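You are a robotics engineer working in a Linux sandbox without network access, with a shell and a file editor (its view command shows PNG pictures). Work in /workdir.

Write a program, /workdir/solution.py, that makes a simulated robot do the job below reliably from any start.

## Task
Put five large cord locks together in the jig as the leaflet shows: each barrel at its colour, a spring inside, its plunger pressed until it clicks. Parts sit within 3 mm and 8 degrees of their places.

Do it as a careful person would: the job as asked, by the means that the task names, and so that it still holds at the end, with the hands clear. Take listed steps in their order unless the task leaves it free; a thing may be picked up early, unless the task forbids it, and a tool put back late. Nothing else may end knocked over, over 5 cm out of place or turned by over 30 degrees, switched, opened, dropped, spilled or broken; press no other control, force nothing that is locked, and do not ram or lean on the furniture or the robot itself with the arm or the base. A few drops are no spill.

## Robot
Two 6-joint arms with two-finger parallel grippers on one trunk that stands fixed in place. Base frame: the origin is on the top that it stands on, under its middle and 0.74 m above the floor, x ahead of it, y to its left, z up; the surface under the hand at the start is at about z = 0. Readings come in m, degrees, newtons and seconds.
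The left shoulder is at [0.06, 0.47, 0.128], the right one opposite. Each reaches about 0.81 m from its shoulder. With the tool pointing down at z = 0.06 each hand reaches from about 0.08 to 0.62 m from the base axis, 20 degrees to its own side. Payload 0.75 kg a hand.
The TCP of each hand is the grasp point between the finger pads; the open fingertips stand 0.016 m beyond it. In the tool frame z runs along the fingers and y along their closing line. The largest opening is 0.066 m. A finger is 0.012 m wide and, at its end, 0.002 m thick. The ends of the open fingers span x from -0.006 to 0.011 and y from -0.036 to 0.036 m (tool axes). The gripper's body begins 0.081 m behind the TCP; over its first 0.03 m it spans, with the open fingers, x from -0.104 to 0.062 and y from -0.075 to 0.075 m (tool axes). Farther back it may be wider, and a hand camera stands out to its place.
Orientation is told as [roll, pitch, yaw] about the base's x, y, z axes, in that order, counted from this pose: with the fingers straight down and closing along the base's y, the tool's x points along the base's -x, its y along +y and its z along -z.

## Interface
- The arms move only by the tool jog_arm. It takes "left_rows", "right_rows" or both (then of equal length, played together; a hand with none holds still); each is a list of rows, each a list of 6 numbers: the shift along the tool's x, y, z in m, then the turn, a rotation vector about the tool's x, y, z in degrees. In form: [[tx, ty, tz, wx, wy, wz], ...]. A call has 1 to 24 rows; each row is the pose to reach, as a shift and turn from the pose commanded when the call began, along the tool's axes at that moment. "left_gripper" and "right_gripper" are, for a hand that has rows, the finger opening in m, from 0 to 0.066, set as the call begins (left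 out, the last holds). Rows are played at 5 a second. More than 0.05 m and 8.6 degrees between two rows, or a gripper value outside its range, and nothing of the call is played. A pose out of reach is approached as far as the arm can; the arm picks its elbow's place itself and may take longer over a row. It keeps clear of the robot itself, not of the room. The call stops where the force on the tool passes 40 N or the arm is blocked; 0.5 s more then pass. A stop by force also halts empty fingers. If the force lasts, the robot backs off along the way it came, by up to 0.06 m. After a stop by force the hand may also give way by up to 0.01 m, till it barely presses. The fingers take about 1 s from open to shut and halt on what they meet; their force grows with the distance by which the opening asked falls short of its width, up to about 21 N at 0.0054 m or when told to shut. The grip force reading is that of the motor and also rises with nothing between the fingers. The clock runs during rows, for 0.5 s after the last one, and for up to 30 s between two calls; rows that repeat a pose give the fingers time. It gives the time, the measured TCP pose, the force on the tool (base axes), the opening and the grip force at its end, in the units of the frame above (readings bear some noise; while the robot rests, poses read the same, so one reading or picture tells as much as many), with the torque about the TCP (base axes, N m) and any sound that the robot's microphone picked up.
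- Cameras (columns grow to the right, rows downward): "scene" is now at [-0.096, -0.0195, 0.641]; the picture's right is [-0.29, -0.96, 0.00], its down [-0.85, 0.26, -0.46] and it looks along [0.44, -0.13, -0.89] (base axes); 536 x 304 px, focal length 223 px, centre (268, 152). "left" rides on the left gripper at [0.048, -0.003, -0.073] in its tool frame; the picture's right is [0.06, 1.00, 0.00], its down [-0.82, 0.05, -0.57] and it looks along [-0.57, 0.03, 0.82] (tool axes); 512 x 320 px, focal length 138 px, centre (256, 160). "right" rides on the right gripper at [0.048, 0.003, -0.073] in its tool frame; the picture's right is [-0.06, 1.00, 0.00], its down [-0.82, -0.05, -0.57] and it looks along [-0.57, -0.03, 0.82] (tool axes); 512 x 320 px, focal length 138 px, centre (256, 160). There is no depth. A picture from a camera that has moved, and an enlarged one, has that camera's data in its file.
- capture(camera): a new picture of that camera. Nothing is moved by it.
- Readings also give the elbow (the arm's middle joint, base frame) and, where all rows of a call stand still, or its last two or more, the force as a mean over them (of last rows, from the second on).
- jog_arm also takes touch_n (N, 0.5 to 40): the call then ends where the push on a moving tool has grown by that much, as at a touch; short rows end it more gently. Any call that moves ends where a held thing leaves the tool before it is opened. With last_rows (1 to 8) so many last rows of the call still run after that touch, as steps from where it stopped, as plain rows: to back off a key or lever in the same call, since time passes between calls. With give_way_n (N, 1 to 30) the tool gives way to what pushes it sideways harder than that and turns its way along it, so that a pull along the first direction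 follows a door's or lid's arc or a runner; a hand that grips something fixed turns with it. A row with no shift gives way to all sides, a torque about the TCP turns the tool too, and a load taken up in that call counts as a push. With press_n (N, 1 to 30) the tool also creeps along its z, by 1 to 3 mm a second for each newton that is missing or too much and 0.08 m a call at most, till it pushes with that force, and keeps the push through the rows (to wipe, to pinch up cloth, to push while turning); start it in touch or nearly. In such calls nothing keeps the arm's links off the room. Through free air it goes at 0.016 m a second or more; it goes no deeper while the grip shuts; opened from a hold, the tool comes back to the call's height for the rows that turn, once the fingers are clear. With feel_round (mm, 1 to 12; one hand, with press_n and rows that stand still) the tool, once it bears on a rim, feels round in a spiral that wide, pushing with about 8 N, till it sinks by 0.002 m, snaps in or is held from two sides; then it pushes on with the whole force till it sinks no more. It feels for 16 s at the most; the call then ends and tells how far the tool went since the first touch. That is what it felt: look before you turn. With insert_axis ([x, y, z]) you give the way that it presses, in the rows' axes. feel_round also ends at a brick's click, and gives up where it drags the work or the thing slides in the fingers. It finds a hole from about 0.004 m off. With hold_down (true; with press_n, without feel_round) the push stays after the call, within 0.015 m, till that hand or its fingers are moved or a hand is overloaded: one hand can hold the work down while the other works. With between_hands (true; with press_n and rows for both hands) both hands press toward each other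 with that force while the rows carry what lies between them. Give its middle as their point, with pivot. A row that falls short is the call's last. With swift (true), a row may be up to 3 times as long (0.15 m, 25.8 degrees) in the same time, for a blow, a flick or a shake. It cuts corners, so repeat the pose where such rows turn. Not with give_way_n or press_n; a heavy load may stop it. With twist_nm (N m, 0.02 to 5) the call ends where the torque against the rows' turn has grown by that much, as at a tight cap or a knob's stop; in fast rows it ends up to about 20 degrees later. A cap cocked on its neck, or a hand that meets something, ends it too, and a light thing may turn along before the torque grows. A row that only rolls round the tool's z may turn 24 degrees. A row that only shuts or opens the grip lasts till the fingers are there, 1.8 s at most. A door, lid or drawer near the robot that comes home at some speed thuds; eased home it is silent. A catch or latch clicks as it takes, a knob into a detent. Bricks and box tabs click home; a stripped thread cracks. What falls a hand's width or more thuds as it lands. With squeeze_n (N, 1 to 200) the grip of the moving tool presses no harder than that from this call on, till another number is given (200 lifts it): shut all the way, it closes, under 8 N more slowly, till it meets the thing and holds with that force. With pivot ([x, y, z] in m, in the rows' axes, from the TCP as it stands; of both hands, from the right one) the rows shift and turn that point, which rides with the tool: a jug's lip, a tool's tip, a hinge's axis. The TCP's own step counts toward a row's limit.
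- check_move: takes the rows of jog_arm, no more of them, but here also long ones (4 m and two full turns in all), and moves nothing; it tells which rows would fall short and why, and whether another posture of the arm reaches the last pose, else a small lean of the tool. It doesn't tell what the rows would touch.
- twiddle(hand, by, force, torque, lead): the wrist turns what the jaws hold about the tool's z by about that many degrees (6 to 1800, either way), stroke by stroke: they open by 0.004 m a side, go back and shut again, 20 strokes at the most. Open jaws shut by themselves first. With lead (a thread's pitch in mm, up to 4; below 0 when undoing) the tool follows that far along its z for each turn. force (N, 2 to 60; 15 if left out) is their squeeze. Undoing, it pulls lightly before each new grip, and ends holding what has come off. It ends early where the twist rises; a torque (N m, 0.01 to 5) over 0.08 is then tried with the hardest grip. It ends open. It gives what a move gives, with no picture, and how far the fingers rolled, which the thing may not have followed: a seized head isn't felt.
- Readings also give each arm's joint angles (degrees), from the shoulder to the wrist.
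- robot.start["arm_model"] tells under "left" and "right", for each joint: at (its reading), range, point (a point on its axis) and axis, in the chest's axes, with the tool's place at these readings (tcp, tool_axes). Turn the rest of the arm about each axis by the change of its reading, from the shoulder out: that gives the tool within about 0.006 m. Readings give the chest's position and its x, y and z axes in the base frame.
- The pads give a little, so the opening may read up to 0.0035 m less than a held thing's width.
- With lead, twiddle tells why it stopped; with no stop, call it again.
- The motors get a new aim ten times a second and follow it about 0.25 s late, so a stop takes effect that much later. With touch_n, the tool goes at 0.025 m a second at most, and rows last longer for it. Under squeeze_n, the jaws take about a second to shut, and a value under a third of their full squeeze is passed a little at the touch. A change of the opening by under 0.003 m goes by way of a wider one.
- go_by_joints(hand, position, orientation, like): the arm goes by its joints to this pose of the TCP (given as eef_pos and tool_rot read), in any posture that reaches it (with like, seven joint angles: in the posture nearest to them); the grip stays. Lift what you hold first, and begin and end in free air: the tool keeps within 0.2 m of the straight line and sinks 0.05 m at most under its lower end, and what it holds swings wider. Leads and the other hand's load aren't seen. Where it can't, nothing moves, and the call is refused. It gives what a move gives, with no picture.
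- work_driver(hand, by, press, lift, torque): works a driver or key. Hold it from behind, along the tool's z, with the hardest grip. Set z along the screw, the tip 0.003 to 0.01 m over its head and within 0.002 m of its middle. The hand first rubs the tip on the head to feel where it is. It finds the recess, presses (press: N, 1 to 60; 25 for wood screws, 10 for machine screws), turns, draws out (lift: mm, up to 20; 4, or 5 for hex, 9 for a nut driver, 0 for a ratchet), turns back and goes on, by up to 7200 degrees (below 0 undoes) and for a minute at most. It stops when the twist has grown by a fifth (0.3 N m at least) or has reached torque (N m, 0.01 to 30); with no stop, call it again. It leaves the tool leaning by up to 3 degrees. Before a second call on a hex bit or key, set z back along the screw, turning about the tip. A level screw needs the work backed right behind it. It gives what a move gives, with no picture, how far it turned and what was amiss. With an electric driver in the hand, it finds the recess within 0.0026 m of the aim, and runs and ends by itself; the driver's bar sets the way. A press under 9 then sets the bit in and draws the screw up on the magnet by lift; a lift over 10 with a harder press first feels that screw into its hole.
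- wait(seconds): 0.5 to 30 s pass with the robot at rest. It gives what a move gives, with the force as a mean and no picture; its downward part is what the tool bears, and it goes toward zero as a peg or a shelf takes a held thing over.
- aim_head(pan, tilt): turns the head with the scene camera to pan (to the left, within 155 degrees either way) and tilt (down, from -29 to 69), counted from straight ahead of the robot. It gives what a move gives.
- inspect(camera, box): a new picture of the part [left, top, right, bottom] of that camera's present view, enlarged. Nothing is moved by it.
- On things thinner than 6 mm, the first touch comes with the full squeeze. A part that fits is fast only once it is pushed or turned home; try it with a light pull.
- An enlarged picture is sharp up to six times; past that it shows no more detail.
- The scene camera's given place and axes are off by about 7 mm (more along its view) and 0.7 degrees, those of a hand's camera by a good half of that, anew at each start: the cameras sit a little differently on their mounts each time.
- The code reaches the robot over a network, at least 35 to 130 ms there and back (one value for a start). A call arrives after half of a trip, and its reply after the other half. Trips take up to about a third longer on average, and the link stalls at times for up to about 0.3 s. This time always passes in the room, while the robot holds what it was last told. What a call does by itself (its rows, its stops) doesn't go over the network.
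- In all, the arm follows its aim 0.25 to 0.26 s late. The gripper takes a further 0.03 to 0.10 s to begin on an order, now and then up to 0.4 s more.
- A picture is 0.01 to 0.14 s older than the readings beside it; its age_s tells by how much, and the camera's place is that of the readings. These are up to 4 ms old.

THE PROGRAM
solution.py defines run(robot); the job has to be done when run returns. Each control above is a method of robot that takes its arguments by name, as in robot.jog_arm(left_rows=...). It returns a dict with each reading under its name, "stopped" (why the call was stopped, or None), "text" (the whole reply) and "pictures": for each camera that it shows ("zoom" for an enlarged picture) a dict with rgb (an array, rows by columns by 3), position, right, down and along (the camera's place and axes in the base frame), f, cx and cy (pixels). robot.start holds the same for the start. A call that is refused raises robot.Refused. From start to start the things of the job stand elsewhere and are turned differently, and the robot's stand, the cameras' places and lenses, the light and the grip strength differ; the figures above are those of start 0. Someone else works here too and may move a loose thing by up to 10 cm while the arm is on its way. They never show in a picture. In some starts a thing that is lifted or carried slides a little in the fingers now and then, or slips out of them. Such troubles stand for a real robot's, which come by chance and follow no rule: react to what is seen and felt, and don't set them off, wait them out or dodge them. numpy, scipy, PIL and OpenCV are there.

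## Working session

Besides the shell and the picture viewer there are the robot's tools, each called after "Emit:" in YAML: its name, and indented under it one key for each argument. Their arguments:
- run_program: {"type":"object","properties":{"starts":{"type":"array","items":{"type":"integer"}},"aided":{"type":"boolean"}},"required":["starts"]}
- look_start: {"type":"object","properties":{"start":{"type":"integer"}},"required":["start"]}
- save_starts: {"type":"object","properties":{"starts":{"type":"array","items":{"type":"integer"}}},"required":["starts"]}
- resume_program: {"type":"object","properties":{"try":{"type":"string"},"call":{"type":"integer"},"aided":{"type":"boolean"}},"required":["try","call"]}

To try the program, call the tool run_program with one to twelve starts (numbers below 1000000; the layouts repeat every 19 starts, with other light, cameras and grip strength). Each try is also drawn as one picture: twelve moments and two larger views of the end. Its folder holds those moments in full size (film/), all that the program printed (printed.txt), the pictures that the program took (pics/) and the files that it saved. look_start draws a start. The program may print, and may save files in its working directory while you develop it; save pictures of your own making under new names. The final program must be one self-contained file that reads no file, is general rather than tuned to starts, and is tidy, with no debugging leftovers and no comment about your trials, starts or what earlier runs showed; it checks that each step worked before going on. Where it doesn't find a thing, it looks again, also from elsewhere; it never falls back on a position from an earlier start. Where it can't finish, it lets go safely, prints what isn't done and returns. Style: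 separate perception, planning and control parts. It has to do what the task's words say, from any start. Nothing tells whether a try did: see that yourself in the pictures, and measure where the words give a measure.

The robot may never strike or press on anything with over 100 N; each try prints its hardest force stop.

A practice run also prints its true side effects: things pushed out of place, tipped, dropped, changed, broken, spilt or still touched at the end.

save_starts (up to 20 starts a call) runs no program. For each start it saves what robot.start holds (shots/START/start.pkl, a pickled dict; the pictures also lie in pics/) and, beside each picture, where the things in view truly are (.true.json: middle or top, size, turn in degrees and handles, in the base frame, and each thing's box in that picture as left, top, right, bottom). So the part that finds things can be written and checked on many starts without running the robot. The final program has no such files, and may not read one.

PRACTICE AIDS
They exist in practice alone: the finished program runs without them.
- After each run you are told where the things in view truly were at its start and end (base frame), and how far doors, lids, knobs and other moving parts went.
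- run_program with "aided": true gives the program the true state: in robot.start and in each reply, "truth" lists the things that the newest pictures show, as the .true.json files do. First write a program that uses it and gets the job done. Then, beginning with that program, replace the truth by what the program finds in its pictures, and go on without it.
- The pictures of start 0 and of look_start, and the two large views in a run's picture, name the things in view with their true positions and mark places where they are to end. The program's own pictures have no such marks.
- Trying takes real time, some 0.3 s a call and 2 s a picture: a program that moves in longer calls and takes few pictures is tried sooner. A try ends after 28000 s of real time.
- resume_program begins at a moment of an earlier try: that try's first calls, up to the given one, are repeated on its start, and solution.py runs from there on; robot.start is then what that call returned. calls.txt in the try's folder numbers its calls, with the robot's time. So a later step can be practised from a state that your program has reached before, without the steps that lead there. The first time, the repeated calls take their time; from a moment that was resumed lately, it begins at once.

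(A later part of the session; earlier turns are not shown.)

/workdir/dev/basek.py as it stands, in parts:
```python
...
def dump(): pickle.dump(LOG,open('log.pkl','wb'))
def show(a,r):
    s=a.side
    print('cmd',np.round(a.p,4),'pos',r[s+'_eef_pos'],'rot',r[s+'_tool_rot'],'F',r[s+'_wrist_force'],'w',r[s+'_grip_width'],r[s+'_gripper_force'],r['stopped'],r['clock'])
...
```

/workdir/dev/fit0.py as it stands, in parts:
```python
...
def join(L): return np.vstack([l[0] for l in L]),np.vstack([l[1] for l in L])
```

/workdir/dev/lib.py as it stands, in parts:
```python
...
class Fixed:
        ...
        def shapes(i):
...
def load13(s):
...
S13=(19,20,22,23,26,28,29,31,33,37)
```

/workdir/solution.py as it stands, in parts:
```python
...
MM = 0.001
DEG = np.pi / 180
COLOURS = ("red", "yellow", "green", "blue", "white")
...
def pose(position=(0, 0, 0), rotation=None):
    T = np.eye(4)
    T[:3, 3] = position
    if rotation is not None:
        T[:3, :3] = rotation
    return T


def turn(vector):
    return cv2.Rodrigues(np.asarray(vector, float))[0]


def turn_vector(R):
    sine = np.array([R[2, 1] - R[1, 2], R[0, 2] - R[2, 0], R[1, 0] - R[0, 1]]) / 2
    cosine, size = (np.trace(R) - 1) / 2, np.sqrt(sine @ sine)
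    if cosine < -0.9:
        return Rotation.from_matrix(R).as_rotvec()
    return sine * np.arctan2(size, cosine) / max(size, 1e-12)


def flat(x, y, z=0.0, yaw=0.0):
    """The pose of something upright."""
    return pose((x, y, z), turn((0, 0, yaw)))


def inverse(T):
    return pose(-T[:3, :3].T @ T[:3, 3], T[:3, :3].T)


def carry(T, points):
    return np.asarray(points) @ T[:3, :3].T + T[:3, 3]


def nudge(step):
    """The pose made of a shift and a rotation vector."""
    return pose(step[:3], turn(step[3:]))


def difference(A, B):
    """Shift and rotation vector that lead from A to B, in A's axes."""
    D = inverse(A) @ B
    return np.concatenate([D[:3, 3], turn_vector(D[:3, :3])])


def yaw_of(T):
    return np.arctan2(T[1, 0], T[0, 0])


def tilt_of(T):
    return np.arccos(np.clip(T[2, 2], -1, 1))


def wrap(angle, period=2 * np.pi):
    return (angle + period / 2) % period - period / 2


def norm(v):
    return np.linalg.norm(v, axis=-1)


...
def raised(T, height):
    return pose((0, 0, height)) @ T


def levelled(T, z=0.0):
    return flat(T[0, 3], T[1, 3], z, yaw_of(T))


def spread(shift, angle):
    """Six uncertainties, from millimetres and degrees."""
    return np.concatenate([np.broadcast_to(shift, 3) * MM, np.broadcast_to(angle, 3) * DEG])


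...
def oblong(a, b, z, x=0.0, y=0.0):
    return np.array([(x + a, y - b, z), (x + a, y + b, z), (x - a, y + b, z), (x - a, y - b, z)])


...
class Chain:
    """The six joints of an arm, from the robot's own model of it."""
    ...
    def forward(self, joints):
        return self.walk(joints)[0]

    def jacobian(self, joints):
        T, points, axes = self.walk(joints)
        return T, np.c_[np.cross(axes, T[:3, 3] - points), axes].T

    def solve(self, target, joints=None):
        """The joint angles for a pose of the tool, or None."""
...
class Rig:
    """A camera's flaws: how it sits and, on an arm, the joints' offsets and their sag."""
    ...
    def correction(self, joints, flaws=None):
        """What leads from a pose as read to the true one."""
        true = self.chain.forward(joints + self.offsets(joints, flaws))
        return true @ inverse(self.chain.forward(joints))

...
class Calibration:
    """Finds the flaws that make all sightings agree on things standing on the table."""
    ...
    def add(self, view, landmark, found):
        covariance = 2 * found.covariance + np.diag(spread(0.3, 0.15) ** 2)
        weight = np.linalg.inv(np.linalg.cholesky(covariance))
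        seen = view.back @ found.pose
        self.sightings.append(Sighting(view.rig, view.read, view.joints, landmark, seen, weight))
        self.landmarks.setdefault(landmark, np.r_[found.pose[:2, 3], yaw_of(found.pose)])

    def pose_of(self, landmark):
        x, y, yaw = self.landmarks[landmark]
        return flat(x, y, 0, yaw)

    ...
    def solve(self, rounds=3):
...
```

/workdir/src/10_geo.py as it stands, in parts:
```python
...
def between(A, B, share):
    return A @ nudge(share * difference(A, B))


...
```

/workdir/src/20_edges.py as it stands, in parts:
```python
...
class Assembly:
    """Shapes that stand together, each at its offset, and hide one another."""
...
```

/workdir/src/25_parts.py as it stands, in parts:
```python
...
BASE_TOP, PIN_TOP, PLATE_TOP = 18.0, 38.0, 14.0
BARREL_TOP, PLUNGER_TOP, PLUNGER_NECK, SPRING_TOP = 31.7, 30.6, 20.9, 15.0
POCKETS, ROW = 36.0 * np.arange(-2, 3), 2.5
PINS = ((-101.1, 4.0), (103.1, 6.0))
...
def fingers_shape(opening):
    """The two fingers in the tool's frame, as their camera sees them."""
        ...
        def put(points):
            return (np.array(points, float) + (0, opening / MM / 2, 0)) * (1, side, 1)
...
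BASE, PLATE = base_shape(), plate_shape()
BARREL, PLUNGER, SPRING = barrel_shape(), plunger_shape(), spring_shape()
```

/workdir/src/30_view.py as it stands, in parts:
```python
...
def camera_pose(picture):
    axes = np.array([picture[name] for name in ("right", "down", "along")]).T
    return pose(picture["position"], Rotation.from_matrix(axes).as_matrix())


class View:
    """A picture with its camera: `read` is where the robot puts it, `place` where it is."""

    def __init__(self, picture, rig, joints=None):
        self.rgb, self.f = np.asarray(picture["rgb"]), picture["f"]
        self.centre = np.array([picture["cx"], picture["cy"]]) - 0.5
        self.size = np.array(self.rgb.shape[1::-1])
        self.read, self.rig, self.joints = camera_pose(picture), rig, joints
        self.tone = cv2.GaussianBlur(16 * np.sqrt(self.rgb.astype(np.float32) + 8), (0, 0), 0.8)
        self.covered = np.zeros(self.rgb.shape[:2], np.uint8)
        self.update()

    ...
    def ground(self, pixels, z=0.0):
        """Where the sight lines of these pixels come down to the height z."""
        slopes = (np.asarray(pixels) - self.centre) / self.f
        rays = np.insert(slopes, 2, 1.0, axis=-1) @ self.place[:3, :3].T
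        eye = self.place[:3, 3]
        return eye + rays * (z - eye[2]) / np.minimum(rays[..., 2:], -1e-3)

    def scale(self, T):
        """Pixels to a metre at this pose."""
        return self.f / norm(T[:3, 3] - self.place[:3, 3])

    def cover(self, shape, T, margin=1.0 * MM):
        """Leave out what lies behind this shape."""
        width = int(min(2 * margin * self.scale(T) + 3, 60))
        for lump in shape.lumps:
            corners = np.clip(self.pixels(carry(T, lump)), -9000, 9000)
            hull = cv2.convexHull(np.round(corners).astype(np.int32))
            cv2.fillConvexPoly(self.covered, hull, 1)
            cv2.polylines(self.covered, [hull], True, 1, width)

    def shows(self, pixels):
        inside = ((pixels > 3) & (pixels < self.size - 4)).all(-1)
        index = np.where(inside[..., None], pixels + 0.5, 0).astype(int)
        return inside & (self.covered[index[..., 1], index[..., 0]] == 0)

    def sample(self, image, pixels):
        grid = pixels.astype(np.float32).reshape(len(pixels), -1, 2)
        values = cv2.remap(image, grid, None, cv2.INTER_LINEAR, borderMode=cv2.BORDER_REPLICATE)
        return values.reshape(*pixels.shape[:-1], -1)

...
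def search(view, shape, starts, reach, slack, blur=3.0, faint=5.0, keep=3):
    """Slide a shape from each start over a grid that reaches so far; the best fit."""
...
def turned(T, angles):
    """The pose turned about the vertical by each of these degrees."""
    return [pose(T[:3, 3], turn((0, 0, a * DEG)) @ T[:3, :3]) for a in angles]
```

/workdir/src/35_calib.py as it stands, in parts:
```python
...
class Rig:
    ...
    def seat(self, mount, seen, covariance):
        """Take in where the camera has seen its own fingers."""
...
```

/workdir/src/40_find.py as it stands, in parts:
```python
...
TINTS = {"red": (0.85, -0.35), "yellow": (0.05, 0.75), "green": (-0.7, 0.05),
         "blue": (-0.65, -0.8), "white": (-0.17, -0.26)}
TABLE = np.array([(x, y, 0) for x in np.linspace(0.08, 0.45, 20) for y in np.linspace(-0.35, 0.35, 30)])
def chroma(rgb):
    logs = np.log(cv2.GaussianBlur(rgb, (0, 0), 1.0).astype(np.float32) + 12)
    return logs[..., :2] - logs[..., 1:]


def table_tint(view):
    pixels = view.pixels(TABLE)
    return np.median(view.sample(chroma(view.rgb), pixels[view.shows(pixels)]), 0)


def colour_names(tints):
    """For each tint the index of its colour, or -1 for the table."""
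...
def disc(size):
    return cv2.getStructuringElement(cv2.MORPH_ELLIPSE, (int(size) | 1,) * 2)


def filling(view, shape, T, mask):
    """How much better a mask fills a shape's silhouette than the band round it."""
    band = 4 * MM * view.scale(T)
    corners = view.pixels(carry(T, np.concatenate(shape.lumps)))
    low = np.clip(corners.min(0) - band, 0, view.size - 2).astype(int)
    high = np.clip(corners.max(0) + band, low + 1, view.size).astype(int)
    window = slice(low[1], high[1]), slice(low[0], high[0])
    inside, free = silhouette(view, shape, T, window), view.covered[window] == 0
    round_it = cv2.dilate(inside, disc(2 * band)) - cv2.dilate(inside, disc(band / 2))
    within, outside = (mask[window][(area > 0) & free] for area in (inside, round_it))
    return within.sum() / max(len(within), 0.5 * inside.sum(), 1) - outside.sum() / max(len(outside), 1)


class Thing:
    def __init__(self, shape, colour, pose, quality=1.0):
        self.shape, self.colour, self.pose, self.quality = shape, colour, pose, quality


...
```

View /workdir/dev/m.png

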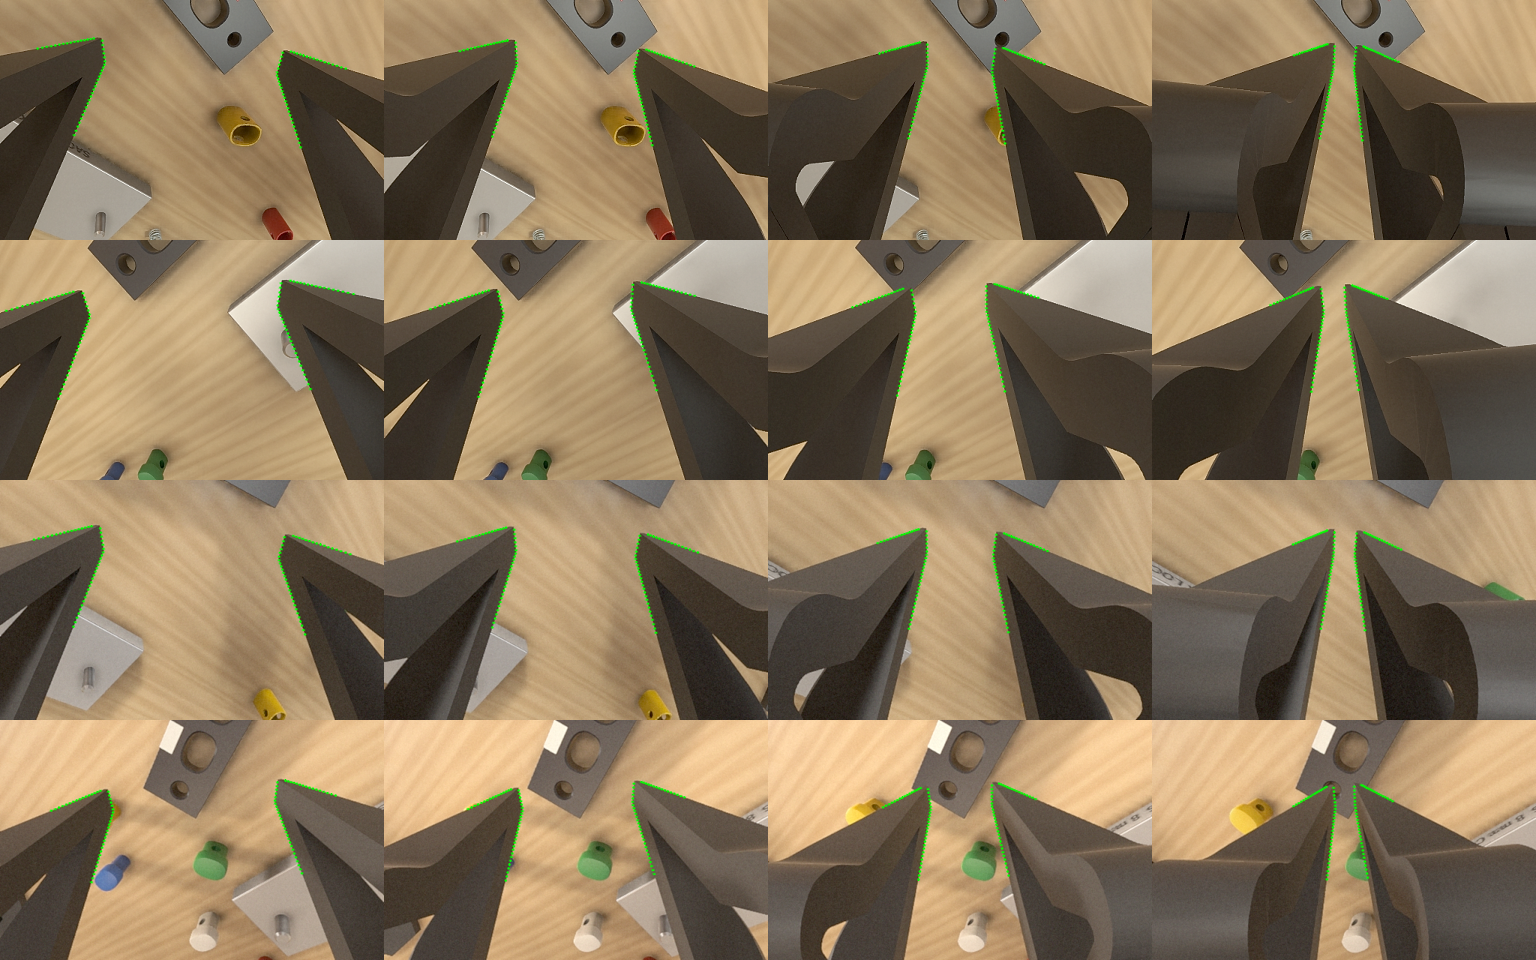

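```bash
cd /workdir; python3 - <<'E'
s=open('src/40_find.py').read()
s=s[:s.index('class Thing:')]+'''def tint_at(view, points):
    """The tint that most of these points have, or None if they don't show."""
    pixels = view.pixels(points)
    pixels = pixels[view.shows(pixels)]
    return np.median(view.sample(chroma(view.rgb), pixels), 0) if len(pixels) else None


def colour_gaps(tint):
    """How unlike each of the five colours a tint is."""
    references = np.array([TINTS[colour] for colour in COLOURS])
    shares = np.clip(references @ tint / norm(references) ** 2, 0.6, 2.5)
    return norm(tint - shares[:, None] * references)


class Find(NamedTuple):
    shape: Shape
    colour: str
    pose: np.ndarray
    quality: float


class Survey:
    """Finds things anywhere in a view of the table, first by colour and then by shape."""

    CELL = 4 * MM
    GRID = np.stack(np.meshgrid(np.arange(-0.12, 0.7, CELL), np.arange(-0.62, 0.62, CELL)), -1)

    def __init__(self, view):
        self.view, self.tint = view, tint_at(view, TABLE)
        self.names = colour_names(chroma(view.rgb) - self.tint)
        self.slack = spread((10, 10, 2), (1, 1, 10))

    def plan(self, z, mask):
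        """A mask of the picture, laid out on the level at this height; 1 where it doesn't show."""
        pixels = self.view.pixels(np.insert(self.GRID, 2, z, -1))
        inside = ((pixels > 0) & (pixels < self.view.size)).all(-1)
        return np.where(inside, self.view.sample(mask.astype(np.float32), pixels)[..., 0], 1)

    def block(self, shape):
        """The jig or the plate: the long thing that this shape fits best."""
        cell, (*half, top) = self.CELL, shape.lumps[0].max(0)
        other = self.plan(top, self.names >= 0)
        offsets, peaks = np.stack(np.meshgrid(*[np.arange(-36, 37) * cell] * 2), -1), []
        for yaw in np.arange(0, 180, 4) * DEG:
            outside = (abs(offsets @ turn((0, 0, yaw))[:2, :2]) - half).max(-1)
            inner, rim = outside < 0, (outside > cell) & (outside < 4 * cell)
            score = cv2.filter2D(other, -1, (inner / inner.sum() - rim / rim.sum()).astype(np.float32))
            best = (score == cv2.dilate(score, disc(15))) & (score > 0.3)
            for row, column in np.argwhere(best[12:-12, 30:-30]) + (12, 30):
                peaks.append((score[row, column], flat(*self.GRID[row, column], 0, yaw)))
        places = []
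        for _, T in sorted(peaks, key=lambda peak: -peak[0]):
            if all(norm(T[:2, 3] - P[:2, 3]) > 0.03 for P in places):
                places.append(T)
        fits = [search(self.view, shape, turned(T, way + np.arange(-3, 4)), (0.014, 0.014, 0),
                       spread((10, 10, 10), (1, 1, 3)), keep=2) for T in places[:5] for way in (0, 180)]
        return max((f for f in fits if f.quality > 0.38), key=lambda f: f.quality, default=None)

    def tab_colours(self, plate):
        """The colours of the plate's tabs, from its small hole to its large one."""
        patches = [carry(plate, oblong(5, 2, PLATE_TOP, x, -18.3) * MM) for x in POCKETS]
        gaps = np.array([colour_gaps(tint_at(self.view, patch) - self.tint) for patch in patches])
        order = min(itertools.permutations(range(5)), key=lambda p: gaps[range(5), p].sum())
        return [COLOURS[i] for i in order]

    def backdrop(self):
        """For each row of the grid, the x at which the leaflet or the wall begins."""
        large = cv2.morphologyEx(self.plan(0, self.names >= 0), cv2.MORPH_OPEN, np.ones((30, 30)))
        ahead = (large > 0.5) & (self.GRID[..., 0] > 0.25)
        return cv2.erode(np.where(ahead, self.GRID[..., 0], 1.0).min(1), np.ones((9, 1))).ravel()

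    def clutter(self):
        """The points of the table that bear something which is not covered in the view."""
        strange = (self.names >= 0) & (self.view.covered == 0)
        return self.GRID[cv2.erode(self.plan(0, strange), np.ones((2, 2))) > 0.5]

    def spots(self, mask, size):
        """The places where a patch of about this size stands out of a mask."""
        pixels = size * self.view.scale(pose(self.view.ground(self.view.size / 2)))
        inner, outer = (cv2.GaussianBlur(mask, (0, 0), pixels * s) for s in (0.3, 0.8))
        score = inner - outer
        peaks = (score == cv2.dilate(score, disc(pixels))) & (score > 0.22) & (inner > 0.5)
        return [pixel for pixel in np.argwhere(peaks)[:, ::-1]
                if (abs(self.view.ground(pixel)[:2] - (0.28, 0)) < (0.34, 0.6)).all()]

    def identify(self, shape, colour, mask, pixel):
        T = flat(*self.view.ground(pixel, shape.size[2] / 2)[:2])
        view = self.view.part(pixel, 45 * MM * self.view.scale(T))
        starts = turned(T, [0] if shape is SPRING else range(0, 180, 15))
        found = search(view, shape, starts, (7 * MM, 7 * MM, 0), self.slack, blur=1.5)
        fill = filling(self.view, shape, found.pose, mask)
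        return Find(shape, colour, levelled(found.pose), found.quality * fill)

    def parts(self, colour, shapes):
        """The best way to account for these shapes among the patches of one colour."""
        mask = ((self.names == COLOURS.index(colour)) & (self.view.covered == 0)).astype(np.float32)
        finds = [self.identify(shape, colour, mask, pixel) for shape in set(shapes)
                 for pixel in self.spots(mask, shape.size[0] + 1 * MM)]
        finds = sorted((f for f in finds if f.quality > 0.3), key=lambda f: -f.quality)

        def gather(first):
            chosen = []
            for f in [first] + finds:
                room = sum(c.shape is f.shape for c in chosen) < shapes.count(f.shape)
                if room and all(norm(f.pose[:2, 3] - c.pose[:2, 3]) > 13 * MM for c in chosen):
                    chosen.append(f)
            return chosen
        return max(map(gather, finds), key=lambda fs: sum(f.quality for f in fs), default=[])


'''
s=s.replace('''def table_tint(view):
    pixels = view.pixels(TABLE)
    return np.median(view.sample(chroma(view.rgb), pixels[view.shows(pixels)]), 0)


''','').replace("np.concatenate(shape.lumps)","shape.corners")
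open('src/40_find.py','w').write(s)
E
cat > src/45_bench.py <<'E'
# ----------------------------------------------------------------------------------
# Perception: what is known of the bench, and the pictures that keep it true
# ----------------------------------------------------------------------------------

class Trouble(Exception):
    """A step did not work."""


class Thing:
    """A thing of the job: where it is, and where in the jig it belongs (in millimetres)."""

    def __init__(self, shape, colour=None, seat=(0, 0, 0)):
        self.shape, self.colour, self.seat = shape, colour, np.array(seat) * MM
        self.pose, self.fitted = None, False
        self.renew()

    def renew(self):
        """Earlier sightings no longer tell where it is."""
        self.landmark = object()

    def __str__(self):
        if self.shape is SPRING:
            return f"spring for the {self.colour} lock"
        return f"{self.colour or ''} {self.shape.name}".strip()


def panorama(robot, rig, pan, tilt):
    """The head camera's view, four times enlarged, pieced together."""
    robot.aim_head(pan=pan, tilt=tilt)
    robot.wait(seconds=1)
    height, width = robot.start["pictures"]["scene"]["rgb"].shape[:2]
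    w, h = width // 4, height // 4
    tiles = [[robot.inspect(camera="scene", box=[x, y, x + w, y + h])["pictures"]["zoom"]
              for x in w * np.arange(4).astype(object)] for y in range(h // 2, 3 * h, h)]
    rgb = np.vstack([np.hstack([tile["rgb"] for tile in row]) for row in tiles])
    return View({**tiles[0][0], "rgb": rgb}, rig)


class Bench:
    """Keeps track of the jig and the parts."""

    def __init__(self, robot, arms):
        self.robot, self.rig = robot, Rig()
        self.calibration = Calibration([self.rig] + [arm.rig for arm in arms])
        self.jig, self.plate = Thing(BASE), Thing(PLATE, seat=(0, -ROW, BASE_TOP))
        self.parts, self.tints = [self.plate], {}
        self.backdrop = self.clutter = None

    def add_locks(self, colours):
        for shape, z in ((BARREL, 0), (SPRING, SPRING_SEAT), (PLUNGER, PLUNGER_SEAT)):
            self.parts += [Thing(shape, colour, (x, 0, BASE_TOP + z))
                           for colour, x in zip(colours, POCKETS)]

    def record_fitted(self, thing):
        thing.fitted, thing.pose = True, None
        members = [(part.shape, part.seat) for part in self.parts if part.fitted]
        self.jig.shape = Assembly("jig", [(BASE, np.zeros(3))] + members)

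    def standing(self):
        return [thing for thing in [self.jig] + self.parts if thing.pose is not None]

    def survey(self, pan, tilt):
        """Look over the whole table for the jig and for all parts that are not yet in it."""
        view = panorama(self.robot, self.rig, pan, tilt)
        survey = Survey(view)
        for thing in (self.jig, self.plate):
            if not thing.fitted:
                found, thing.pose = survey.block(thing.shape), None
                if found is None:
                    raise Trouble(f"the {thing} isn't in sight")
                thing.renew()
                seen = self.calibration.add(view, thing.landmark, found)
                thing.pose = levelled(seen)
                if thing is self.plate and len(self.parts) == 1:
                    self.add_locks(survey.tab_colours(seen))
                view.cover(thing.shape, seen)
        self.place_parts(survey, [part for part in self.parts[1:] if not part.fitted])
        self.backdrop, self.clutter = survey.backdrop(), survey.clutter()

    def place_parts(self, survey, parts):
        for colour in COLOURS:
            group = [p for p in parts if ("white" if p.shape is SPRING else p.colour) == colour]
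            finds = survey.parts(colour, [part.shape for part in group])
            finds.sort(key=lambda f: (inverse(self.jig.pose) @ f.pose)[0, 3])
            for part in group:
                find = next((f for f in finds if f.shape is part.shape), None)
                finds = [f for f in finds if f is not find]
                part.pose = None if find is None else find.pose
                part.renew()
                if find is not None:
                    survey.view.cover(part.shape, part.pose, 5 * MM)

    def look(self, arm, points, margin):
        """A picture from a hand's camera, enlarged round these points, its fingers left out."""
        view = View(arm.lens, arm.rig, arm.joints, arm.read @ arm.mount)
        reply = self.robot.inspect(camera=arm.side, box=view.box(points, margin))
        view = View(reply["pictures"]["zoom"], arm.rig, arm.joints)
        view.cover(fingers_shape(arm.width), arm.tool, 0.5 * MM)
        return view

    def see_fingers(self, arm):
        """Measure how a camera sits on its hand, and the table's tint in its pictures."""
        fingers = fingers_shape(arm.width)
        view = self.look(arm, carry(arm.tool, fingers.points), 20 * MM)
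        view.covered[:] = 0
        found = search(view, fingers, [arm.tool], (0.01, 0.01, 0.014), spread((4, 4, 6), 0.6), 3, 8)
        if found.quality < 0.6:
            raise Trouble(f"the {arm.side} camera doesn't show its fingers")
        arm.rig.seat(arm.mount, view.back @ found.pose, found.covariance)

    def see_block(self, arm, thing, reach, tilt, focus=None):
        """Measure the jig or the plate, which lies at most so far from where it was."""
        points = thing.shape.corners if focus is None else focus
        view = self.look(arm, carry(thing.pose, points), reach)
        if arm.load:
            view.cover(arm.load.shape, arm.tool @ arm.held)
        angle = reach / 0.2 / DEG
        starts = turned(thing.pose, np.linspace(-angle, angle, 2 * int(angle / 2 + 1) + 1))
        slack = spread(np.array([1, 1, 0.6]) * reach / MM, (tilt, tilt, angle))
        found = search(view, thing.shape, starts, (reach, reach, reach / 2), slack, 4, 8)
        if found.quality < 0.42:
            raise Trouble(f"the {thing} isn't where it was")
        thing.pose = self.calibration.add(view, thing.landmark, found)
        return view

    def see_part(self, arm, part, reach):
        """Measure a part on the table, which stands at most so far from where it was."""
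        view = self.look(arm, carry(part.pose, part.shape.corners), reach + 4 * MM)
        angles = [0] if part.shape is SPRING else range(-12, 13, 6)
        slack = spread((10, 10, 1.5), (0.6, 0.6, 1 if part.shape is SPRING else 8))
        found = search(view, part.shape, turned(part.pose, angles), (reach, reach, 0), slack, 4, 4)
        if found.quality < 0.4:
            raise Trouble(f"the {part} isn't where it was")
        part.pose = self.calibration.add(view, part.landmark, found)

    def see_load(self, arm):
        """Measure how the part sits in the fingers."""
        shape, guess = arm.load.shape, arm.tool @ arm.held
        view = self.look(arm, carry(guess, shape.corners), 6 * MM)
        slack = spread((2, 0.7, 2), (1, 4, 1 if shape is SPRING else 2))
        starts = [guess @ nudge(np.array([0, 0, 0, 0, a * DEG, 0])) for a in (0, -5, 5)]
        found = search(view, shape, starts, (3 * MM,) * 3, slack, 4, 4)
        if found.quality < 0.35:
            raise Trouble(f"the {arm.load} doesn't show in the fingers")
        arm.held = inverse(arm.tool) @ found.pose


E
cat > src/50_control.py <<'E'
# ----------------------------------------------------------------------------------
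# Control: an arm with soft joints
# ----------------------------------------------------------------------------------

DOWN = pose(rotation=np.diag([-1.0, 1.0, -1.0]))
WIDEST = 0.066


class Arm:
    """Moves a hand to true poses, allowing for the arm's flaws, its sag and its friction."""

    RETREAT = np.array([0.8, -2.4, -1.5, 1.2, 1.4, 1.2]) * DEG

    def __init__(self, robot, side):
        self.robot, self.side = robot, side
        self.chain = Chain(robot.start, side)
        self.rig = Rig(self.chain)
        self.note(robot.start)
        self.command, self.lead = self.read, np.zeros(6)
        self.lens = robot.start["pictures"][side]
        self.mount = inverse(self.read) @ camera_pose(self.lens)
        self.load = self.held = None

    def note(self, reply):
        angles = Rotation.from_euler("xyz", reply[self.side + "_tool_rot"], degrees=True)
        self.read = pose(reply[self.side + "_eef_pos"], angles.as_matrix()) @ DOWN
        self.joints = np.array(reply[self.side + "_joint angles"])[self.chain.used] * DEG
        self.width = reply[self.side + "_grip_width"]
        self.force = np.array(reply[self.side + "_wrist_force"])
        self.reply = reply

    @property
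    def tool(self):
        return self.rig.correction(self.joints) @ self.read

    def joints_for(self, target):
        """The joint readings at which the tool truly has this pose."""
        joints = self.chain.solve(target)
        if joints is None:
            raise Trouble(f"the {self.side} arm can't reach that far")
        return joints - self.rig.offsets(joints)

    def aimed(self):
        """The joint angles of the present command."""
        joints = self.chain.solve(self.command, self.joints)
        return self.joints if joints is None else joints

    def play(self, way, opening=None, **options):
        """Command these joint angles in turn."""
        path = [self.command]
        for T in map(self.chain.forward, way):
            begin = path[-1]
            step = difference(begin, T)
            count = int(max(norm(step[:3]) / 0.045, norm(step[3:]) / (8 * DEG))) + 1
            path += [between(begin, T, (i + 1) / count) for i in range(count)]
        if opening is not None:
            options[self.side + "_gripper"] = opening
        for first in range(1, len(path), 24):
            piece = path[first:first + 24]
            rows = [difference(self.command, T) / (1, 1, 1, DEG, DEG, DEG) for T in piece]
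            options[self.side + "_rows"] = np.round(rows, 6).tolist()
            self.note(self.robot.jog_arm(**options))
            self.command = piece[-1]
            if self.reply["stopped"]:
                self.command = self.read
                raise Trouble(f"the {self.side} arm was stopped: {self.reply['stopped']}")

    def line(self, begin, goal, step=0.04):
        """Joint angles along a straight line, with the wrist turning the way that it can."""
        a, b = (self.chain.forward(joints)[:3, 3] for joints in (begin, goal))
        count = int(max(norm(b - a) / step, abs(goal - begin).max() / (7.5 * DEG))) + 1
        way = []
        for share in np.arange(1, count) / count:
            joints = begin + share * (goal - begin)
            T = pose(a + share * (b - a), self.chain.forward(joints)[:3, :3])
            straight = self.chain.solve(T, joints)
            way.append(joints if straight is None or abs(straight - joints).max() > 1 else straight)
        return way + [goal]

    def move(self, *targets, **options):
        way = [self.aimed()]
        for target in targets:
            way += self.line(way[-1], self.joints_for(target) + self.lead)
        self.play(way[1:] + way[-1:], **options)

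    def land(self, target, run=0.0, **options):
        """Come down so far onto a pose, each joint turning its usual way, so that friction repeats."""
        high, goal = (self.joints_for(T) + self.lead for T in (raised(target, run), target))
        J, back = self.chain.jacobian(goal)[1], self.RETREAT.copy()
        back[3] *= -np.sign(J[:3, 0] @ J[:3, 3])
        way = self.line(self.aimed(), high + back) + [high + back / 2, high]
        self.play(way + self.line(high, goal, 8 * MM) + [goal], **options)

    def learn(self, target, gain):
        tool = self.tool
        gap = np.r_[target[:3, 3] - tool[:3, 3], turn_vector(target[:3, :3] @ tool[:3, :3].T)]
        J = self.chain.jacobian(self.joints + self.rig.offsets(self.joints))[1]
        self.lead = np.clip(self.lead + gain * np.linalg.solve(J, gap), -6 * DEG, 6 * DEG)

    def miss(self, target, points):
        """How far sideways these points of the tool are from their places at this pose."""
        gaps = carry(self.tool, points) - carry(target, points)
        return max(norm(gaps[:, :2]).max(), abs(gaps[:, 2]).max() / 3)

    def settle(self, target, points, within, run=0.0, tries=8):
        """Land until these points of the tool are that near their places; false if they never are."""
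        for attempt in range(tries):
            self.land(target, run)
            miss = self.miss(target, points)
            if miss < within:
                return True
            self.learn(target, 1.0 if miss > 2.5 * MM and attempt < 2 else 0.6)
        return False

    def glide(self, target, step=4 * MM, **options):
        """Go slowly on to a near pose, keeping the lead that the command now has."""
        aimed = self.aimed()
        goal = self.joints_for(target) + aimed - self.joints
        self.play(self.line(aimed, goal, step) + [goal], **options)

    def grip(self, opening, **options):
        self.play([self.aimed()] * 6, opening, **options)

    def anchor(self):
        """Make the robot's command and the one kept here the same again."""
        angles = Rotation.from_matrix((self.command @ DOWN)[:3, :3]).as_euler("xyz", degrees=True)
        self.note(self.robot.go_by_joints(hand=self.side, position=self.command[:3, 3].tolist(),
                                          orientation=angles.tolist()))


E
python3 - <<'E'
def sub(f,a,b):
    s=open(f).read(); assert s.count(a)==1,(f,a,s.count(a)); open(f,'w').write(s.replace(a,b))
f='/workdir/src/30_view.py'
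sub(f,"def __init__(self, picture, rig, joints=None):","def __init__(self, picture, rig, joints=None, read=None):")
sub(f,"        self.read, self.rig, self.joints = camera_pose(picture), rig, joints\n","        self.rig, self.joints = rig, joints\n        self.read = camera_pose(picture) if read is None else read\n")
sub(f,'''    def cover(self''','''    def box(self, points, margin):
        """The part of the picture that holds these points, at most six times enlarged."""
        pixels = np.clip(self.pixels(points), 0, self.size)
        pad = margin * self.scale(pose(np.mean(points, 0)))
        low, high = pixels.min(0) - pad, pixels.max(0) + pad
        size = self.size * np.clip(((high - low) / self.size).max(), 1 / 6, 1)
        corner = np.clip((low + high - size) / 2, 0, self.size - size)
        return np.round(np.r_[corner, corner + size]).astype(int).tolist()

    def cover(self''')
sub('/workdir/src/25_parts.py',"POCKETS, ROW =","SPRING_SEAT, PLUNGER_SEAT = 1.5, 16.0\nPOCKETS, ROW =")
sub('/workdir/src/45_bench.py',"for x in w * np.arange(4).astype(object)]","for x in range(0, 4 * w, w)]")
E
cat > src/60_plan.py <<'E'
# ----------------------------------------------------------------------------------
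# Planning: which hand takes a part, and how
# ----------------------------------------------------------------------------------

class Handling(NamedTuple):
    """In millimetres: how deep the fingers take a part, and heights of its foot in the jig."""
    depth: float
    clear: float
    mouth: float
    release: float
    within: float


RIM = BASE_TOP + BARREL_TOP
HANDLING = {
    PLATE: Handling(depth=11, clear=PIN_TOP, mouth=PIN_TOP, release=BASE_TOP, within=1.4),
    BARREL: Handling(depth=12, clear=RIM, mouth=BASE_TOP + PLATE_TOP, release=BASE_TOP, within=0.9),
    SPRING: Handling(depth=6, clear=RIM, mouth=RIM, release=RIM - 8, within=0.7),
    PLUNGER: Handling(depth=8, clear=RIM + 18, mouth=RIM, release=RIM - 13, within=0.9),
}
PAD = np.array([3.0, 0, 12.0]) * MM
TIPS = np.array([(x, y, 16) for x in (-2, 8) for y in (-12, 12)]) * MM
CRUISE = 0.09
# Sections of a finger (z, its thickness, its two edges in x) and points on the gripper's body.
FINGER = ((16, 2.4, -2, 8), (10, 5, -4, 9), (4, 7.5, -6, 10), (-6, 12, -10, 12.5), (-18, 17, -14, 15),
          (-32, 23, -20, 18), (-45, 40, -24, 22))
BODY = np.array([(x, side * y, z) for x, y in ((-30, 75), (30, 75), (75, 25), (-104, 30))
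                 for side in (-1, 1) for z in (-75, -110)]) * MM


class Plan(NamedTuple):
    cost: float
    arm: Arm
    start: np.ndarray
    grip: np.ndarray
    spot: np.ndarray = None


def opening_for(shape):
    return shape.size[1] + 13 * MM


def finger_points(opening):
    points = [(x, y, z) for z, thick, back, front in FINGER
              for x in (back, (back + front) / 2, front) for y in (0, thick)]
    points = np.array(points) * MM + (0, opening / 2, 0)
    return np.concatenate([points, points * (1, -1, 1)])


def grips_for(shape):
    """Poses of the tool in a part's frame: across its narrow way, leaning about the closing line."""
    height = shape.size[2] - HANDLING[shape].depth * MM + TIPS[0, 2] - PAD[2]
    return [flat(0, 0, height, yaw) @ DOWN @ pose(rotation=turn((0, lean * DEG, 0))) @ pose(-PAD)
            for yaw in (0, np.pi) for lean in (0, -10, 10, -20, 20, -30, 30)]


def stances(thing):
    """The poses that look the same as the one that a part has."""
    return turned(thing.pose, range(0, 360, {PLATE: 360, SPRING: 30}.get(thing.shape, 180)))


def aloft(tool, held=None, shape=None):
    """The pose above this one at which the hand and its load clear everything."""
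    points = TIPS if held is None else np.concatenate([TIPS, carry(held, shape.corners)])
    return raised(tool, max(CRUISE - carry(tool, points)[:, 2].min(), 0))


def gap_to(points, things):
    """How near the points come to the boxes round these things' lumps."""
    gap = np.inf
    for thing in things:
        if norm(points - thing.pose[:3, 3]).min() < norm(thing.shape.corners).max() + 0.06:
            local = carry(inverse(thing.pose), points)
            for lump in thing.shape.lumps:
                beyond = np.maximum(lump.min(0) - local, local - lump.max(0))
                gap = min(gap, norm(np.maximum(beyond, 0)).min())
    return gap


def shortfall(value, enough, unit_step):
    return (max(enough - value, 0) / unit_step) ** 2


class Planner:
    """Weighs the ways to bring a part to its place."""

    RELAY = 4.0

    def __init__(self, arms, bench):
        self.arms, self.bench = arms, bench

    def posture_cost(self, arm, tool):
        if norm(tool[:2, 3] - arm.chain.shoulder[:2]) > 0.72:
            return np.inf
        joints = arm.chain.solve(tool)
        if joints is None:
            return np.inf
        room = np.minimum(joints - arm.chain.limits[:, 0], arm.chain.limits[:, 1] - joints) / DEG
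        if room.min() < 12:
            return np.inf
        body = carry(tool, BODY)
        rows = np.interp(body[:, 1], Survey.GRID[:, 0, 1], self.bench.backdrop)
        leaflet = (rows + body[:, 2] * np.tan(20 * DEG) - body[:, 0]).min()
        return (shortfall(room[2], 50, 20) + shortfall(joints[4] / DEG, 30, 10)
                + shortfall(leaflet, 0.02, 0.008) + shortfall(norm(body[:, :2]).min(), 0.075, 0.015))

    def cost(self, arm, thing, place, grip):
        """How awkward it is to hold a part at a place with this grip."""
        tool = place @ grip
        cost = self.posture_cost(arm, aloft(tool, inverse(grip), thing.shape)) / 2
        if cost == np.inf:
            return cost
        others = [other for other in self.bench.standing() if other is not thing]
        gap = gap_to(carry(tool, finger_points(opening_for(thing.shape))), others)
        lean = tilt_of(tool @ DOWN) / (30 * DEG)
        return cost + self.posture_cost(arm, tool) / 2 + shortfall(gap, 0.006, 0.002) + lean ** 2

    def seat_of(self, thing):
        height = HANDLING[thing.shape].release * MM
        return levelled(self.bench.jig.pose) @ pose((*thing.seat[:2], height))

    def free_spots(self, thing):
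        """Clear places on the table that both hands reach well."""
        others = [other for other in self.bench.standing() if other is not thing]
        room, scored = norm(thing.shape.size[:2]) / 2 + 0.035, []
        for x, y in itertools.product(np.arange(0.12, 0.4, 0.02), np.arange(-0.2, 0.21, 0.02)):
            reach = max(norm(arm.chain.shoulder[:2] - (x, y)) for arm in self.arms)
            gaps = gap_to(np.array([(x, y, 0.01)]), others), norm(self.bench.clutter - (x, y)).min()
            cost = shortfall(gaps[0], room, 0.006) + min(shortfall(gaps[1], room, 0.01), 9)
            cost += shortfall(0.48, reach, 0.04) + shortfall(np.hypot(x, y), 0.17, 0.03)
            scored.append((cost, x, y))
        return sorted(scored)[:3]

    def plan(self, thing):
        """The easiest way: straight into the jig, or first to a spot for another grip."""
        ways = [(arm, grip) for arm in self.arms for grip in grips_for(thing.shape)]
        takes = [min((Plan(self.cost(arm, thing, start, grip), arm, start, grip)
                      for start in stances(thing)), key=cost_of) for arm, grip in ways]
        puts = [Plan(self.cost(arm, thing, self.seat_of(thing), grip), arm, None, grip)
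                for arm, grip in ways]
        plans = [take._replace(cost=take.cost + put.cost) for take, put in zip(takes, puts)]
        if min(map(cost_of, plans)) > self.RELAY:
            plans += self.relays(thing, sorted(takes, key=cost_of)[:3], sorted(puts, key=cost_of)[:3])
        best = min(plans, key=cost_of)
        if best.cost == np.inf:
            raise Trouble(f"no hand can bring the {thing} to its place")
        return best

    def relays(self, thing, takes, puts):
        plans = []
        for cost, x, y in self.free_spots(thing):
            for spot in turned(flat(x, y), range(0, 360, 30)):
                onward = min(put.cost + self.cost(put.arm, thing, spot, put.grip) for put in puts)
                for take in takes:
                    total = cost + onward + take.cost + self.cost(take.arm, thing, spot, take.grip)
                    plans.append(take._replace(cost=total + self.RELAY, spot=spot))
        return plans

    def viewpoint(self, arm, point, yaw, lean, roll):
        """A pose from which a hand's camera sees a point, slanting as much as the reach asks."""
        outward = point[:2] - arm.chain.shoulder[:2]
        heading = turn((0, 0, np.arctan2(outward[1], outward[0])))
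        for slant in np.arange(0, 61, 10) * DEG:
            R = heading @ turn((0, -slant, 0)) @ turn((0, 0, yaw * DEG)) @ DOWN[:3, :3]
            R = R @ turn((0, lean * DEG, 0)) @ turn((roll * DEG, 0, 0))
            tool = pose(point - R @ (0.02, 0, 0.1 / max(-R[2, 2], 0.45)), R)
            if self.posture_cost(arm, tool) < 1:
                return tool
        return None


def cost_of(plan):
    return plan.cost


E
cat > src/70_job.py <<'E'
# ----------------------------------------------------------------------------------
# Planning: the steps of the job and their checks
# ----------------------------------------------------------------------------------

VIEWS = ((0, 0, 0), (-50, -15, 0), (50, 0, 15), (-100, -20, -10), (100, 12, 0), (0, -25, -15))


class Job:
    def __init__(self, robot):
        self.robot = robot
        self.arms = [Arm(robot, side) for side in ("left", "right")]
        self.bench = Bench(robot, self.arms)
        self.planner = Planner(self.arms, self.bench)
        self.out = list(self.arms)

    # Getting about

    def above(self, arm, tool):
        return aloft(tool, arm.held, arm.load.shape) if arm.load else aloft(tool)

    def rise(self, arm):
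        arm.glide(self.above(arm, arm.tool), 12 * MM)

    def travel(self, arm, target, **options):
        """Bring a hand over a pose, with the other hand out of the way."""
        for other in self.out:
            if other is not arm:
                self.park(other)
        self.out = [arm]
        arm.lead[:] = 0
        arm.land(self.above(arm, target), **options)

    def park(self, arm):
        x, y = arm.chain.shoulder[:2]
        arm.lead[:] = 0
        arm.move(self.above(arm, arm.tool), flat(x + 0.15, y, 0.25) @ DOWN)
        arm.anchor()

    def survey(self, pan=0, tilt=60):
        for arm in self.out:
            self.park(arm)
        self.out = []
        self.bench.survey(pan, tilt)

    def calibrate(self, arm):
        """Look at the plate and the base from several sides."""
        bench, seen = self.bench, 0
        for index, angles in enumerate(VIEWS):
            thing = (bench.plate, bench.jig)[index in (2, 4)]
            tool = self.planner.viewpoint(arm, thing.pose[:3, 3] + (0, 0, 0.015), *angles)
            if tool is None:
                continue
            self.travel(arm, tool)
            if seen == 0:
                bench.see_fingers(arm)
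            bench.see_block(arm, thing, *((0.03, 5), (0.025, 3), (0.015, 2))[min(seen, 2)])
            seen += 1
        for thing in (bench.plate, bench.jig):
            thing.pose = bench.calibration.pose_of(thing.landmark)

    # Handling a part

    def see(self, arm, thing, reach):
        if thing.shape is PLATE:
            self.bench.see_block(arm, thing, reach, 1)
        else:
            self.bench.see_part(arm, thing, reach)

    def pick(self, arm, thing, grip):
        depth, width = HANDLING[thing.shape].depth * MM, thing.shape.size[1]
        self.travel(arm, thing.pose @ grip, opening=opening_for(thing.shape))
        thing.renew()
        self.see(arm, thing, 12 * MM)
        for _ in range(3):
            target = raised(thing.pose @ grip, depth + 6 * MM)
            arm.settle(target, TIPS, 1.0 * MM, tries=5)
            self.see(arm, thing, 4 * MM)
            if arm.miss(raised(thing.pose @ grip, depth + 6 * MM), TIPS) < 1.5 * MM:
                break
        else:
            raise Trouble(f"the hand doesn't come to rest over the {thing}")
        target = thing.pose @ grip
        arm.glide(target)
        if arm.tool[2, 3] - target[2, 3] > 0.7 * MM:
            arm.glide(target)
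        arm.held = inverse(arm.tool) @ thing.pose
        arm.grip(0.0)
        if not width - 4.5 * MM < arm.width < width + 2 * MM:
            raise Trouble(f"the fingers missed the {thing}")
        arm.load, thing.pose = thing, None
        self.rise(arm)
        self.bench.see_load(arm)

    def let_go(self, arm):
        thing, arm.load = arm.load, None
        place = arm.tool @ arm.held
        arm.grip(opening_for(thing.shape))
        self.rise(arm)
        return place

    def set_down(self, arm, spot):
        thing = arm.load
        self.travel(arm, spot @ inverse(arm.held))
        self.bench.see_load(arm)
        arm.settle(raised(spot, 8 * MM) @ inverse(arm.held), TIPS, 2 * MM, tries=3)
        arm.glide(raised(spot, -3 * MM) @ inverse(arm.held))
        thing.pose = levelled(self.let_go(arm))

    def insert(self, arm):
        thing, bench = arm.load, self.bench
        way = HANDLING[thing.shape]
        foot = oblong(*thing.shape.size[:2] * 0.45, 0)
        focus = np.concatenate([oblong(0.04, 0.03, z, *thing.seat[:2]) for z in (0.018, 0.05)])

        def target(height, aside=0.0):
            place = pose((thing.seat[0], thing.seat[1] + aside, height * MM))
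            return bench.jig.pose @ place @ inverse(arm.held)

        bench.jig.renew()
        if thing.shape is PLATE:
            self.travel(arm, target(way.mouth, 0.06))
            bench.see_load(arm)
            bench.see_block(arm, bench.jig, 12 * MM, 1)
            arm.settle(target(way.mouth + 4), carry(arm.held, foot), way.within * MM)
        else:
            self.travel(arm, target(way.mouth))
            bench.see_load(arm)
            bench.see_block(arm, bench.jig, 12 * MM, 0.7, focus)
            for _ in range(4):
                run = (way.clear - way.mouth) * MM
                arm.settle(target(way.mouth + 4), carry(arm.held, foot), 0.7 * way.within * MM, run)
                bench.see_load(arm)
                bench.see_block(arm, bench.jig, 4 * MM, 0.7, focus)
                if arm.miss(target(way.mouth + 4), carry(arm.held, foot)) < way.within * MM:
                    break
        arm.glide(target(way.release))
        print(thing, 'short', (arm.tool[:3, 3] - target(way.release)[:3, 3]) / MM, arm.force)
        if thing.shape is PLUNGER:
            self.press(arm, target)
        elif thing.shape is not SPRING:
            arm.glide(target(way.release - 3))
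            print('   then', (arm.tool[:3, 3] - target(way.release)[:3, 3]) / MM, arm.force)
        self.let_go(arm)
        bench.record_fitted(thing)

    def fit_part(self, thing):
        for _ in range(3):
            if thing.pose is None:
                raise Trouble(f"the {thing} isn't in sight")
            plan = self.planner.plan(thing)
            thing.pose = plan.start
            self.pick(plan.arm, thing, plan.grip)
            if plan.spot is None:
                return self.insert(plan.arm)
            self.set_down(plan.arm, plan.spot)


E
cat > dev/build.sh <<'E'
#!/bin/bash
# usage: build.sh [extra files...]  -> solution.py
cd /workdir; cat src/[0-7]*.py "$@" > solution.py; python3 -c "import ast;ast.parse(open('solution.py').read())"
E
cat > dev/rec.py <<'E'
# ---- development recorder
import pickle, time, traceback
np.set_printoptions(precision=1, suppress=True, linewidth=200)
class Recorder:
    def __init__(s, robot):
        s.robot, s.start, s.Refused, s.calls = robot, robot.start, robot.Refused, []
    def __getattr__(s, name):
        def call(**k):
            try: r = getattr(s.robot, name)(**k)
            except s.robot.Refused as e:
                s.calls.append((name, k, ('refused', str(e)))); raise
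            q = dict(r); q['pictures'] = {c: {**p, 'rgb': cv2.imencode('.png', np.ascontiguousarray(p['rgb']))[1]} for c, p in r.get('pictures', {}).items()}
            s.calls.append((name, dict(k), q)); return r
        return call
    def save(s):
        pickle.dump((s.start, s.calls), open('log.pkl', 'wb'))
E
cat > dev/x_first.py <<'E'
def press(self, arm, target):
    z0 = arm.tool[2, 3]
    for i in range(14):
        T = arm.command; q = arm.chain.solve(raised(T, -4 * MM), arm.joints)
        arm.play([q, q, q])
        d = (arm.tool[:3, 3] - target(HANDLING[PLUNGER].release)[:3, 3]) / MM
        txt = arm.reply['text']
        print('   ', d, arm.force, round(arm.width * 1000, 1), [k for k in arm.reply if 'sound' in k], 'click' in txt.lower())
        if 'click' in txt.lower():
            print(txt); break
Job.press = press
def run(robot):
    robot = Recorder(robot)
    try:
        job = Job(robot); job.survey()
        for arm in job.arms:
            job.calibrate(arm); print(arm.rig.flaws / np.r_[spread(1, 1), [DEG] * 10])
        job.survey()
        print([str(t) for t in job.bench.parts if t.pose is None])
        for t in job.bench.parts:
            if t.colour in (None, 'red', 'yellow'):
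                job.fit_part(t)
        job.survey()
    except Exception:
        print(traceback.format_exc()[-700:])
    robot.save()
E
sed -i "s/\[0-5\]/[0-7]/" dev/lib.py; dev/build.sh dev/rec.py dev/x_first.py
cat > dev/det1.py <<'E'
exec(open('/workdir/dev/lib.py').read())
for s in (S13 if len(sys.argv)<2 else map(int,sys.argv[1:])):
    t0=time.time(); v,TR=load13(s); B=Bench(None,[]); v.rig=B.rig; panorama=lambda *a:v
    B.survey(0,60); o=[]; es=[]
    for p in [B.jig]+B.parts:
        nm={SPRING:'large coil spring',BASE:'jig base',PLATE:'nest plate'}.get(p.shape,f'{p.colour} lock {p.shape.name}')
        if p.pose is None: o.append('MISSING '+str(p)); continue
        t=min(TR,key=lambda t:norm(p.pose[:2,3]-t['centre'][:2])); d=p.pose[:2,3]-t['centre'][:2]
        if t['name']!=nm or norm(d)>.025: o.append('WRONG '+str(p))
        else: es.append(np.r_[d/MM,0 if p.shape is SPRING else wrap(yaw_of(p.pose)/DEG-t['yaw'],180 if p.colour else 360)])
    print(s,round(time.time()-t0,1),o,np.mean(es,0),np.std(es,0),''.join(p.colour[0] for p in B.parts[1:6]),B.backdrop[::25],len(B.clutter))
E
python3 dev/det1.py
```

```text
19 12.6 ['MISSING spring for the white lock', 'WRONG white plunger'] [-1.31 -2.15  0.41] [1.75 1.69 1.96] rygbw [1.   1.   1.   0.64 0.58 0.51 0.51 0.51 0.55 0.62 0.64 0.64 1.  ] 20194
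20 12.5 ['WRONG spring for the green lock'] [4.25 3.05 0.24] [1.1  1.21 1.67] rygbw [1.   1.   1.   1.   0.62 0.62 0.52 0.64 0.64 1.   1.   1.   1.  ] 16628
22 13.2 ['WRONG white plunger'] [-11.4   -3.67  -0.2 ] [1.76 0.75 1.87] rygbw [1.   1.   1.   1.   1.   0.61 0.6  0.6  0.63 0.63 1.   1.   1.  ] 18444
23 13.9 [] [ 8.44  1.36 -0.13] [1.29 1.14 1.7 ] rygbw [1.   1.   1.   0.62 0.52 0.51 0.51 0.57 0.62 1.   1.   1.   0.64] 22608
26 13.0 ['WRONG spring for the red lock', 'WRONG spring for the yellow lock', 'WRONG spring for the green lock'] [ 0.49  3.15 -0.3 ] [1.08 0.88 1.81] rygbw [0.58 0.58 1.   1.   1.   1.   0.63 0.52 0.52 1.   1.   1.   1.  ] 18814
28 13.0 [] [ 0.53  0.72 -0.76] [2.26 1.24 3.16] rygbw [0.56 0.56 1.   1.   1.   0.57 0.57 0.57 0.6  0.62 1.   1.   1.  ] 17136
29 12.9 ['WRONG spring for the green lock'] [ 5.62 -0.89  0.04] [1.5  1.27 2.38] rygbw [0.61 1.   1.   1.   1.   0.64 0.63 0.54 1.   1.   1.   1.   1.  ] 15181
31 15.1 ['WRONG spring for the red lock', 'WRONG spring for the yellow lock', 'WRONG spring for the green lock', 'WRONG spring for the blue lock', 'WRONG spring for the white lock'] [ 5.11 10.62  0.67] [1.86 1.62 2.07] rygbw [0.6  0.59 0.59 1.   1.   1.   1.   0.64 0.64 0.53 1.   1.   1.  ] 20584
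33 13.9 ['WRONG white plunger'] [1.39 1.24 0.74] [1.64 1.03 2.13] rygbw [0.55 1.   1.   1.   1.   0.58 0.48 0.48 0.62 1.   1.   1.   1.  ] 19258
37 12.4 [] [11.81  1.42  0.5 ] [2.97 1.56 3.01] rygbw [1.   1.   1.   1.   0.62 0.61 0.53 1.   1.   1.   1.   1.   1.  ] 15561
```

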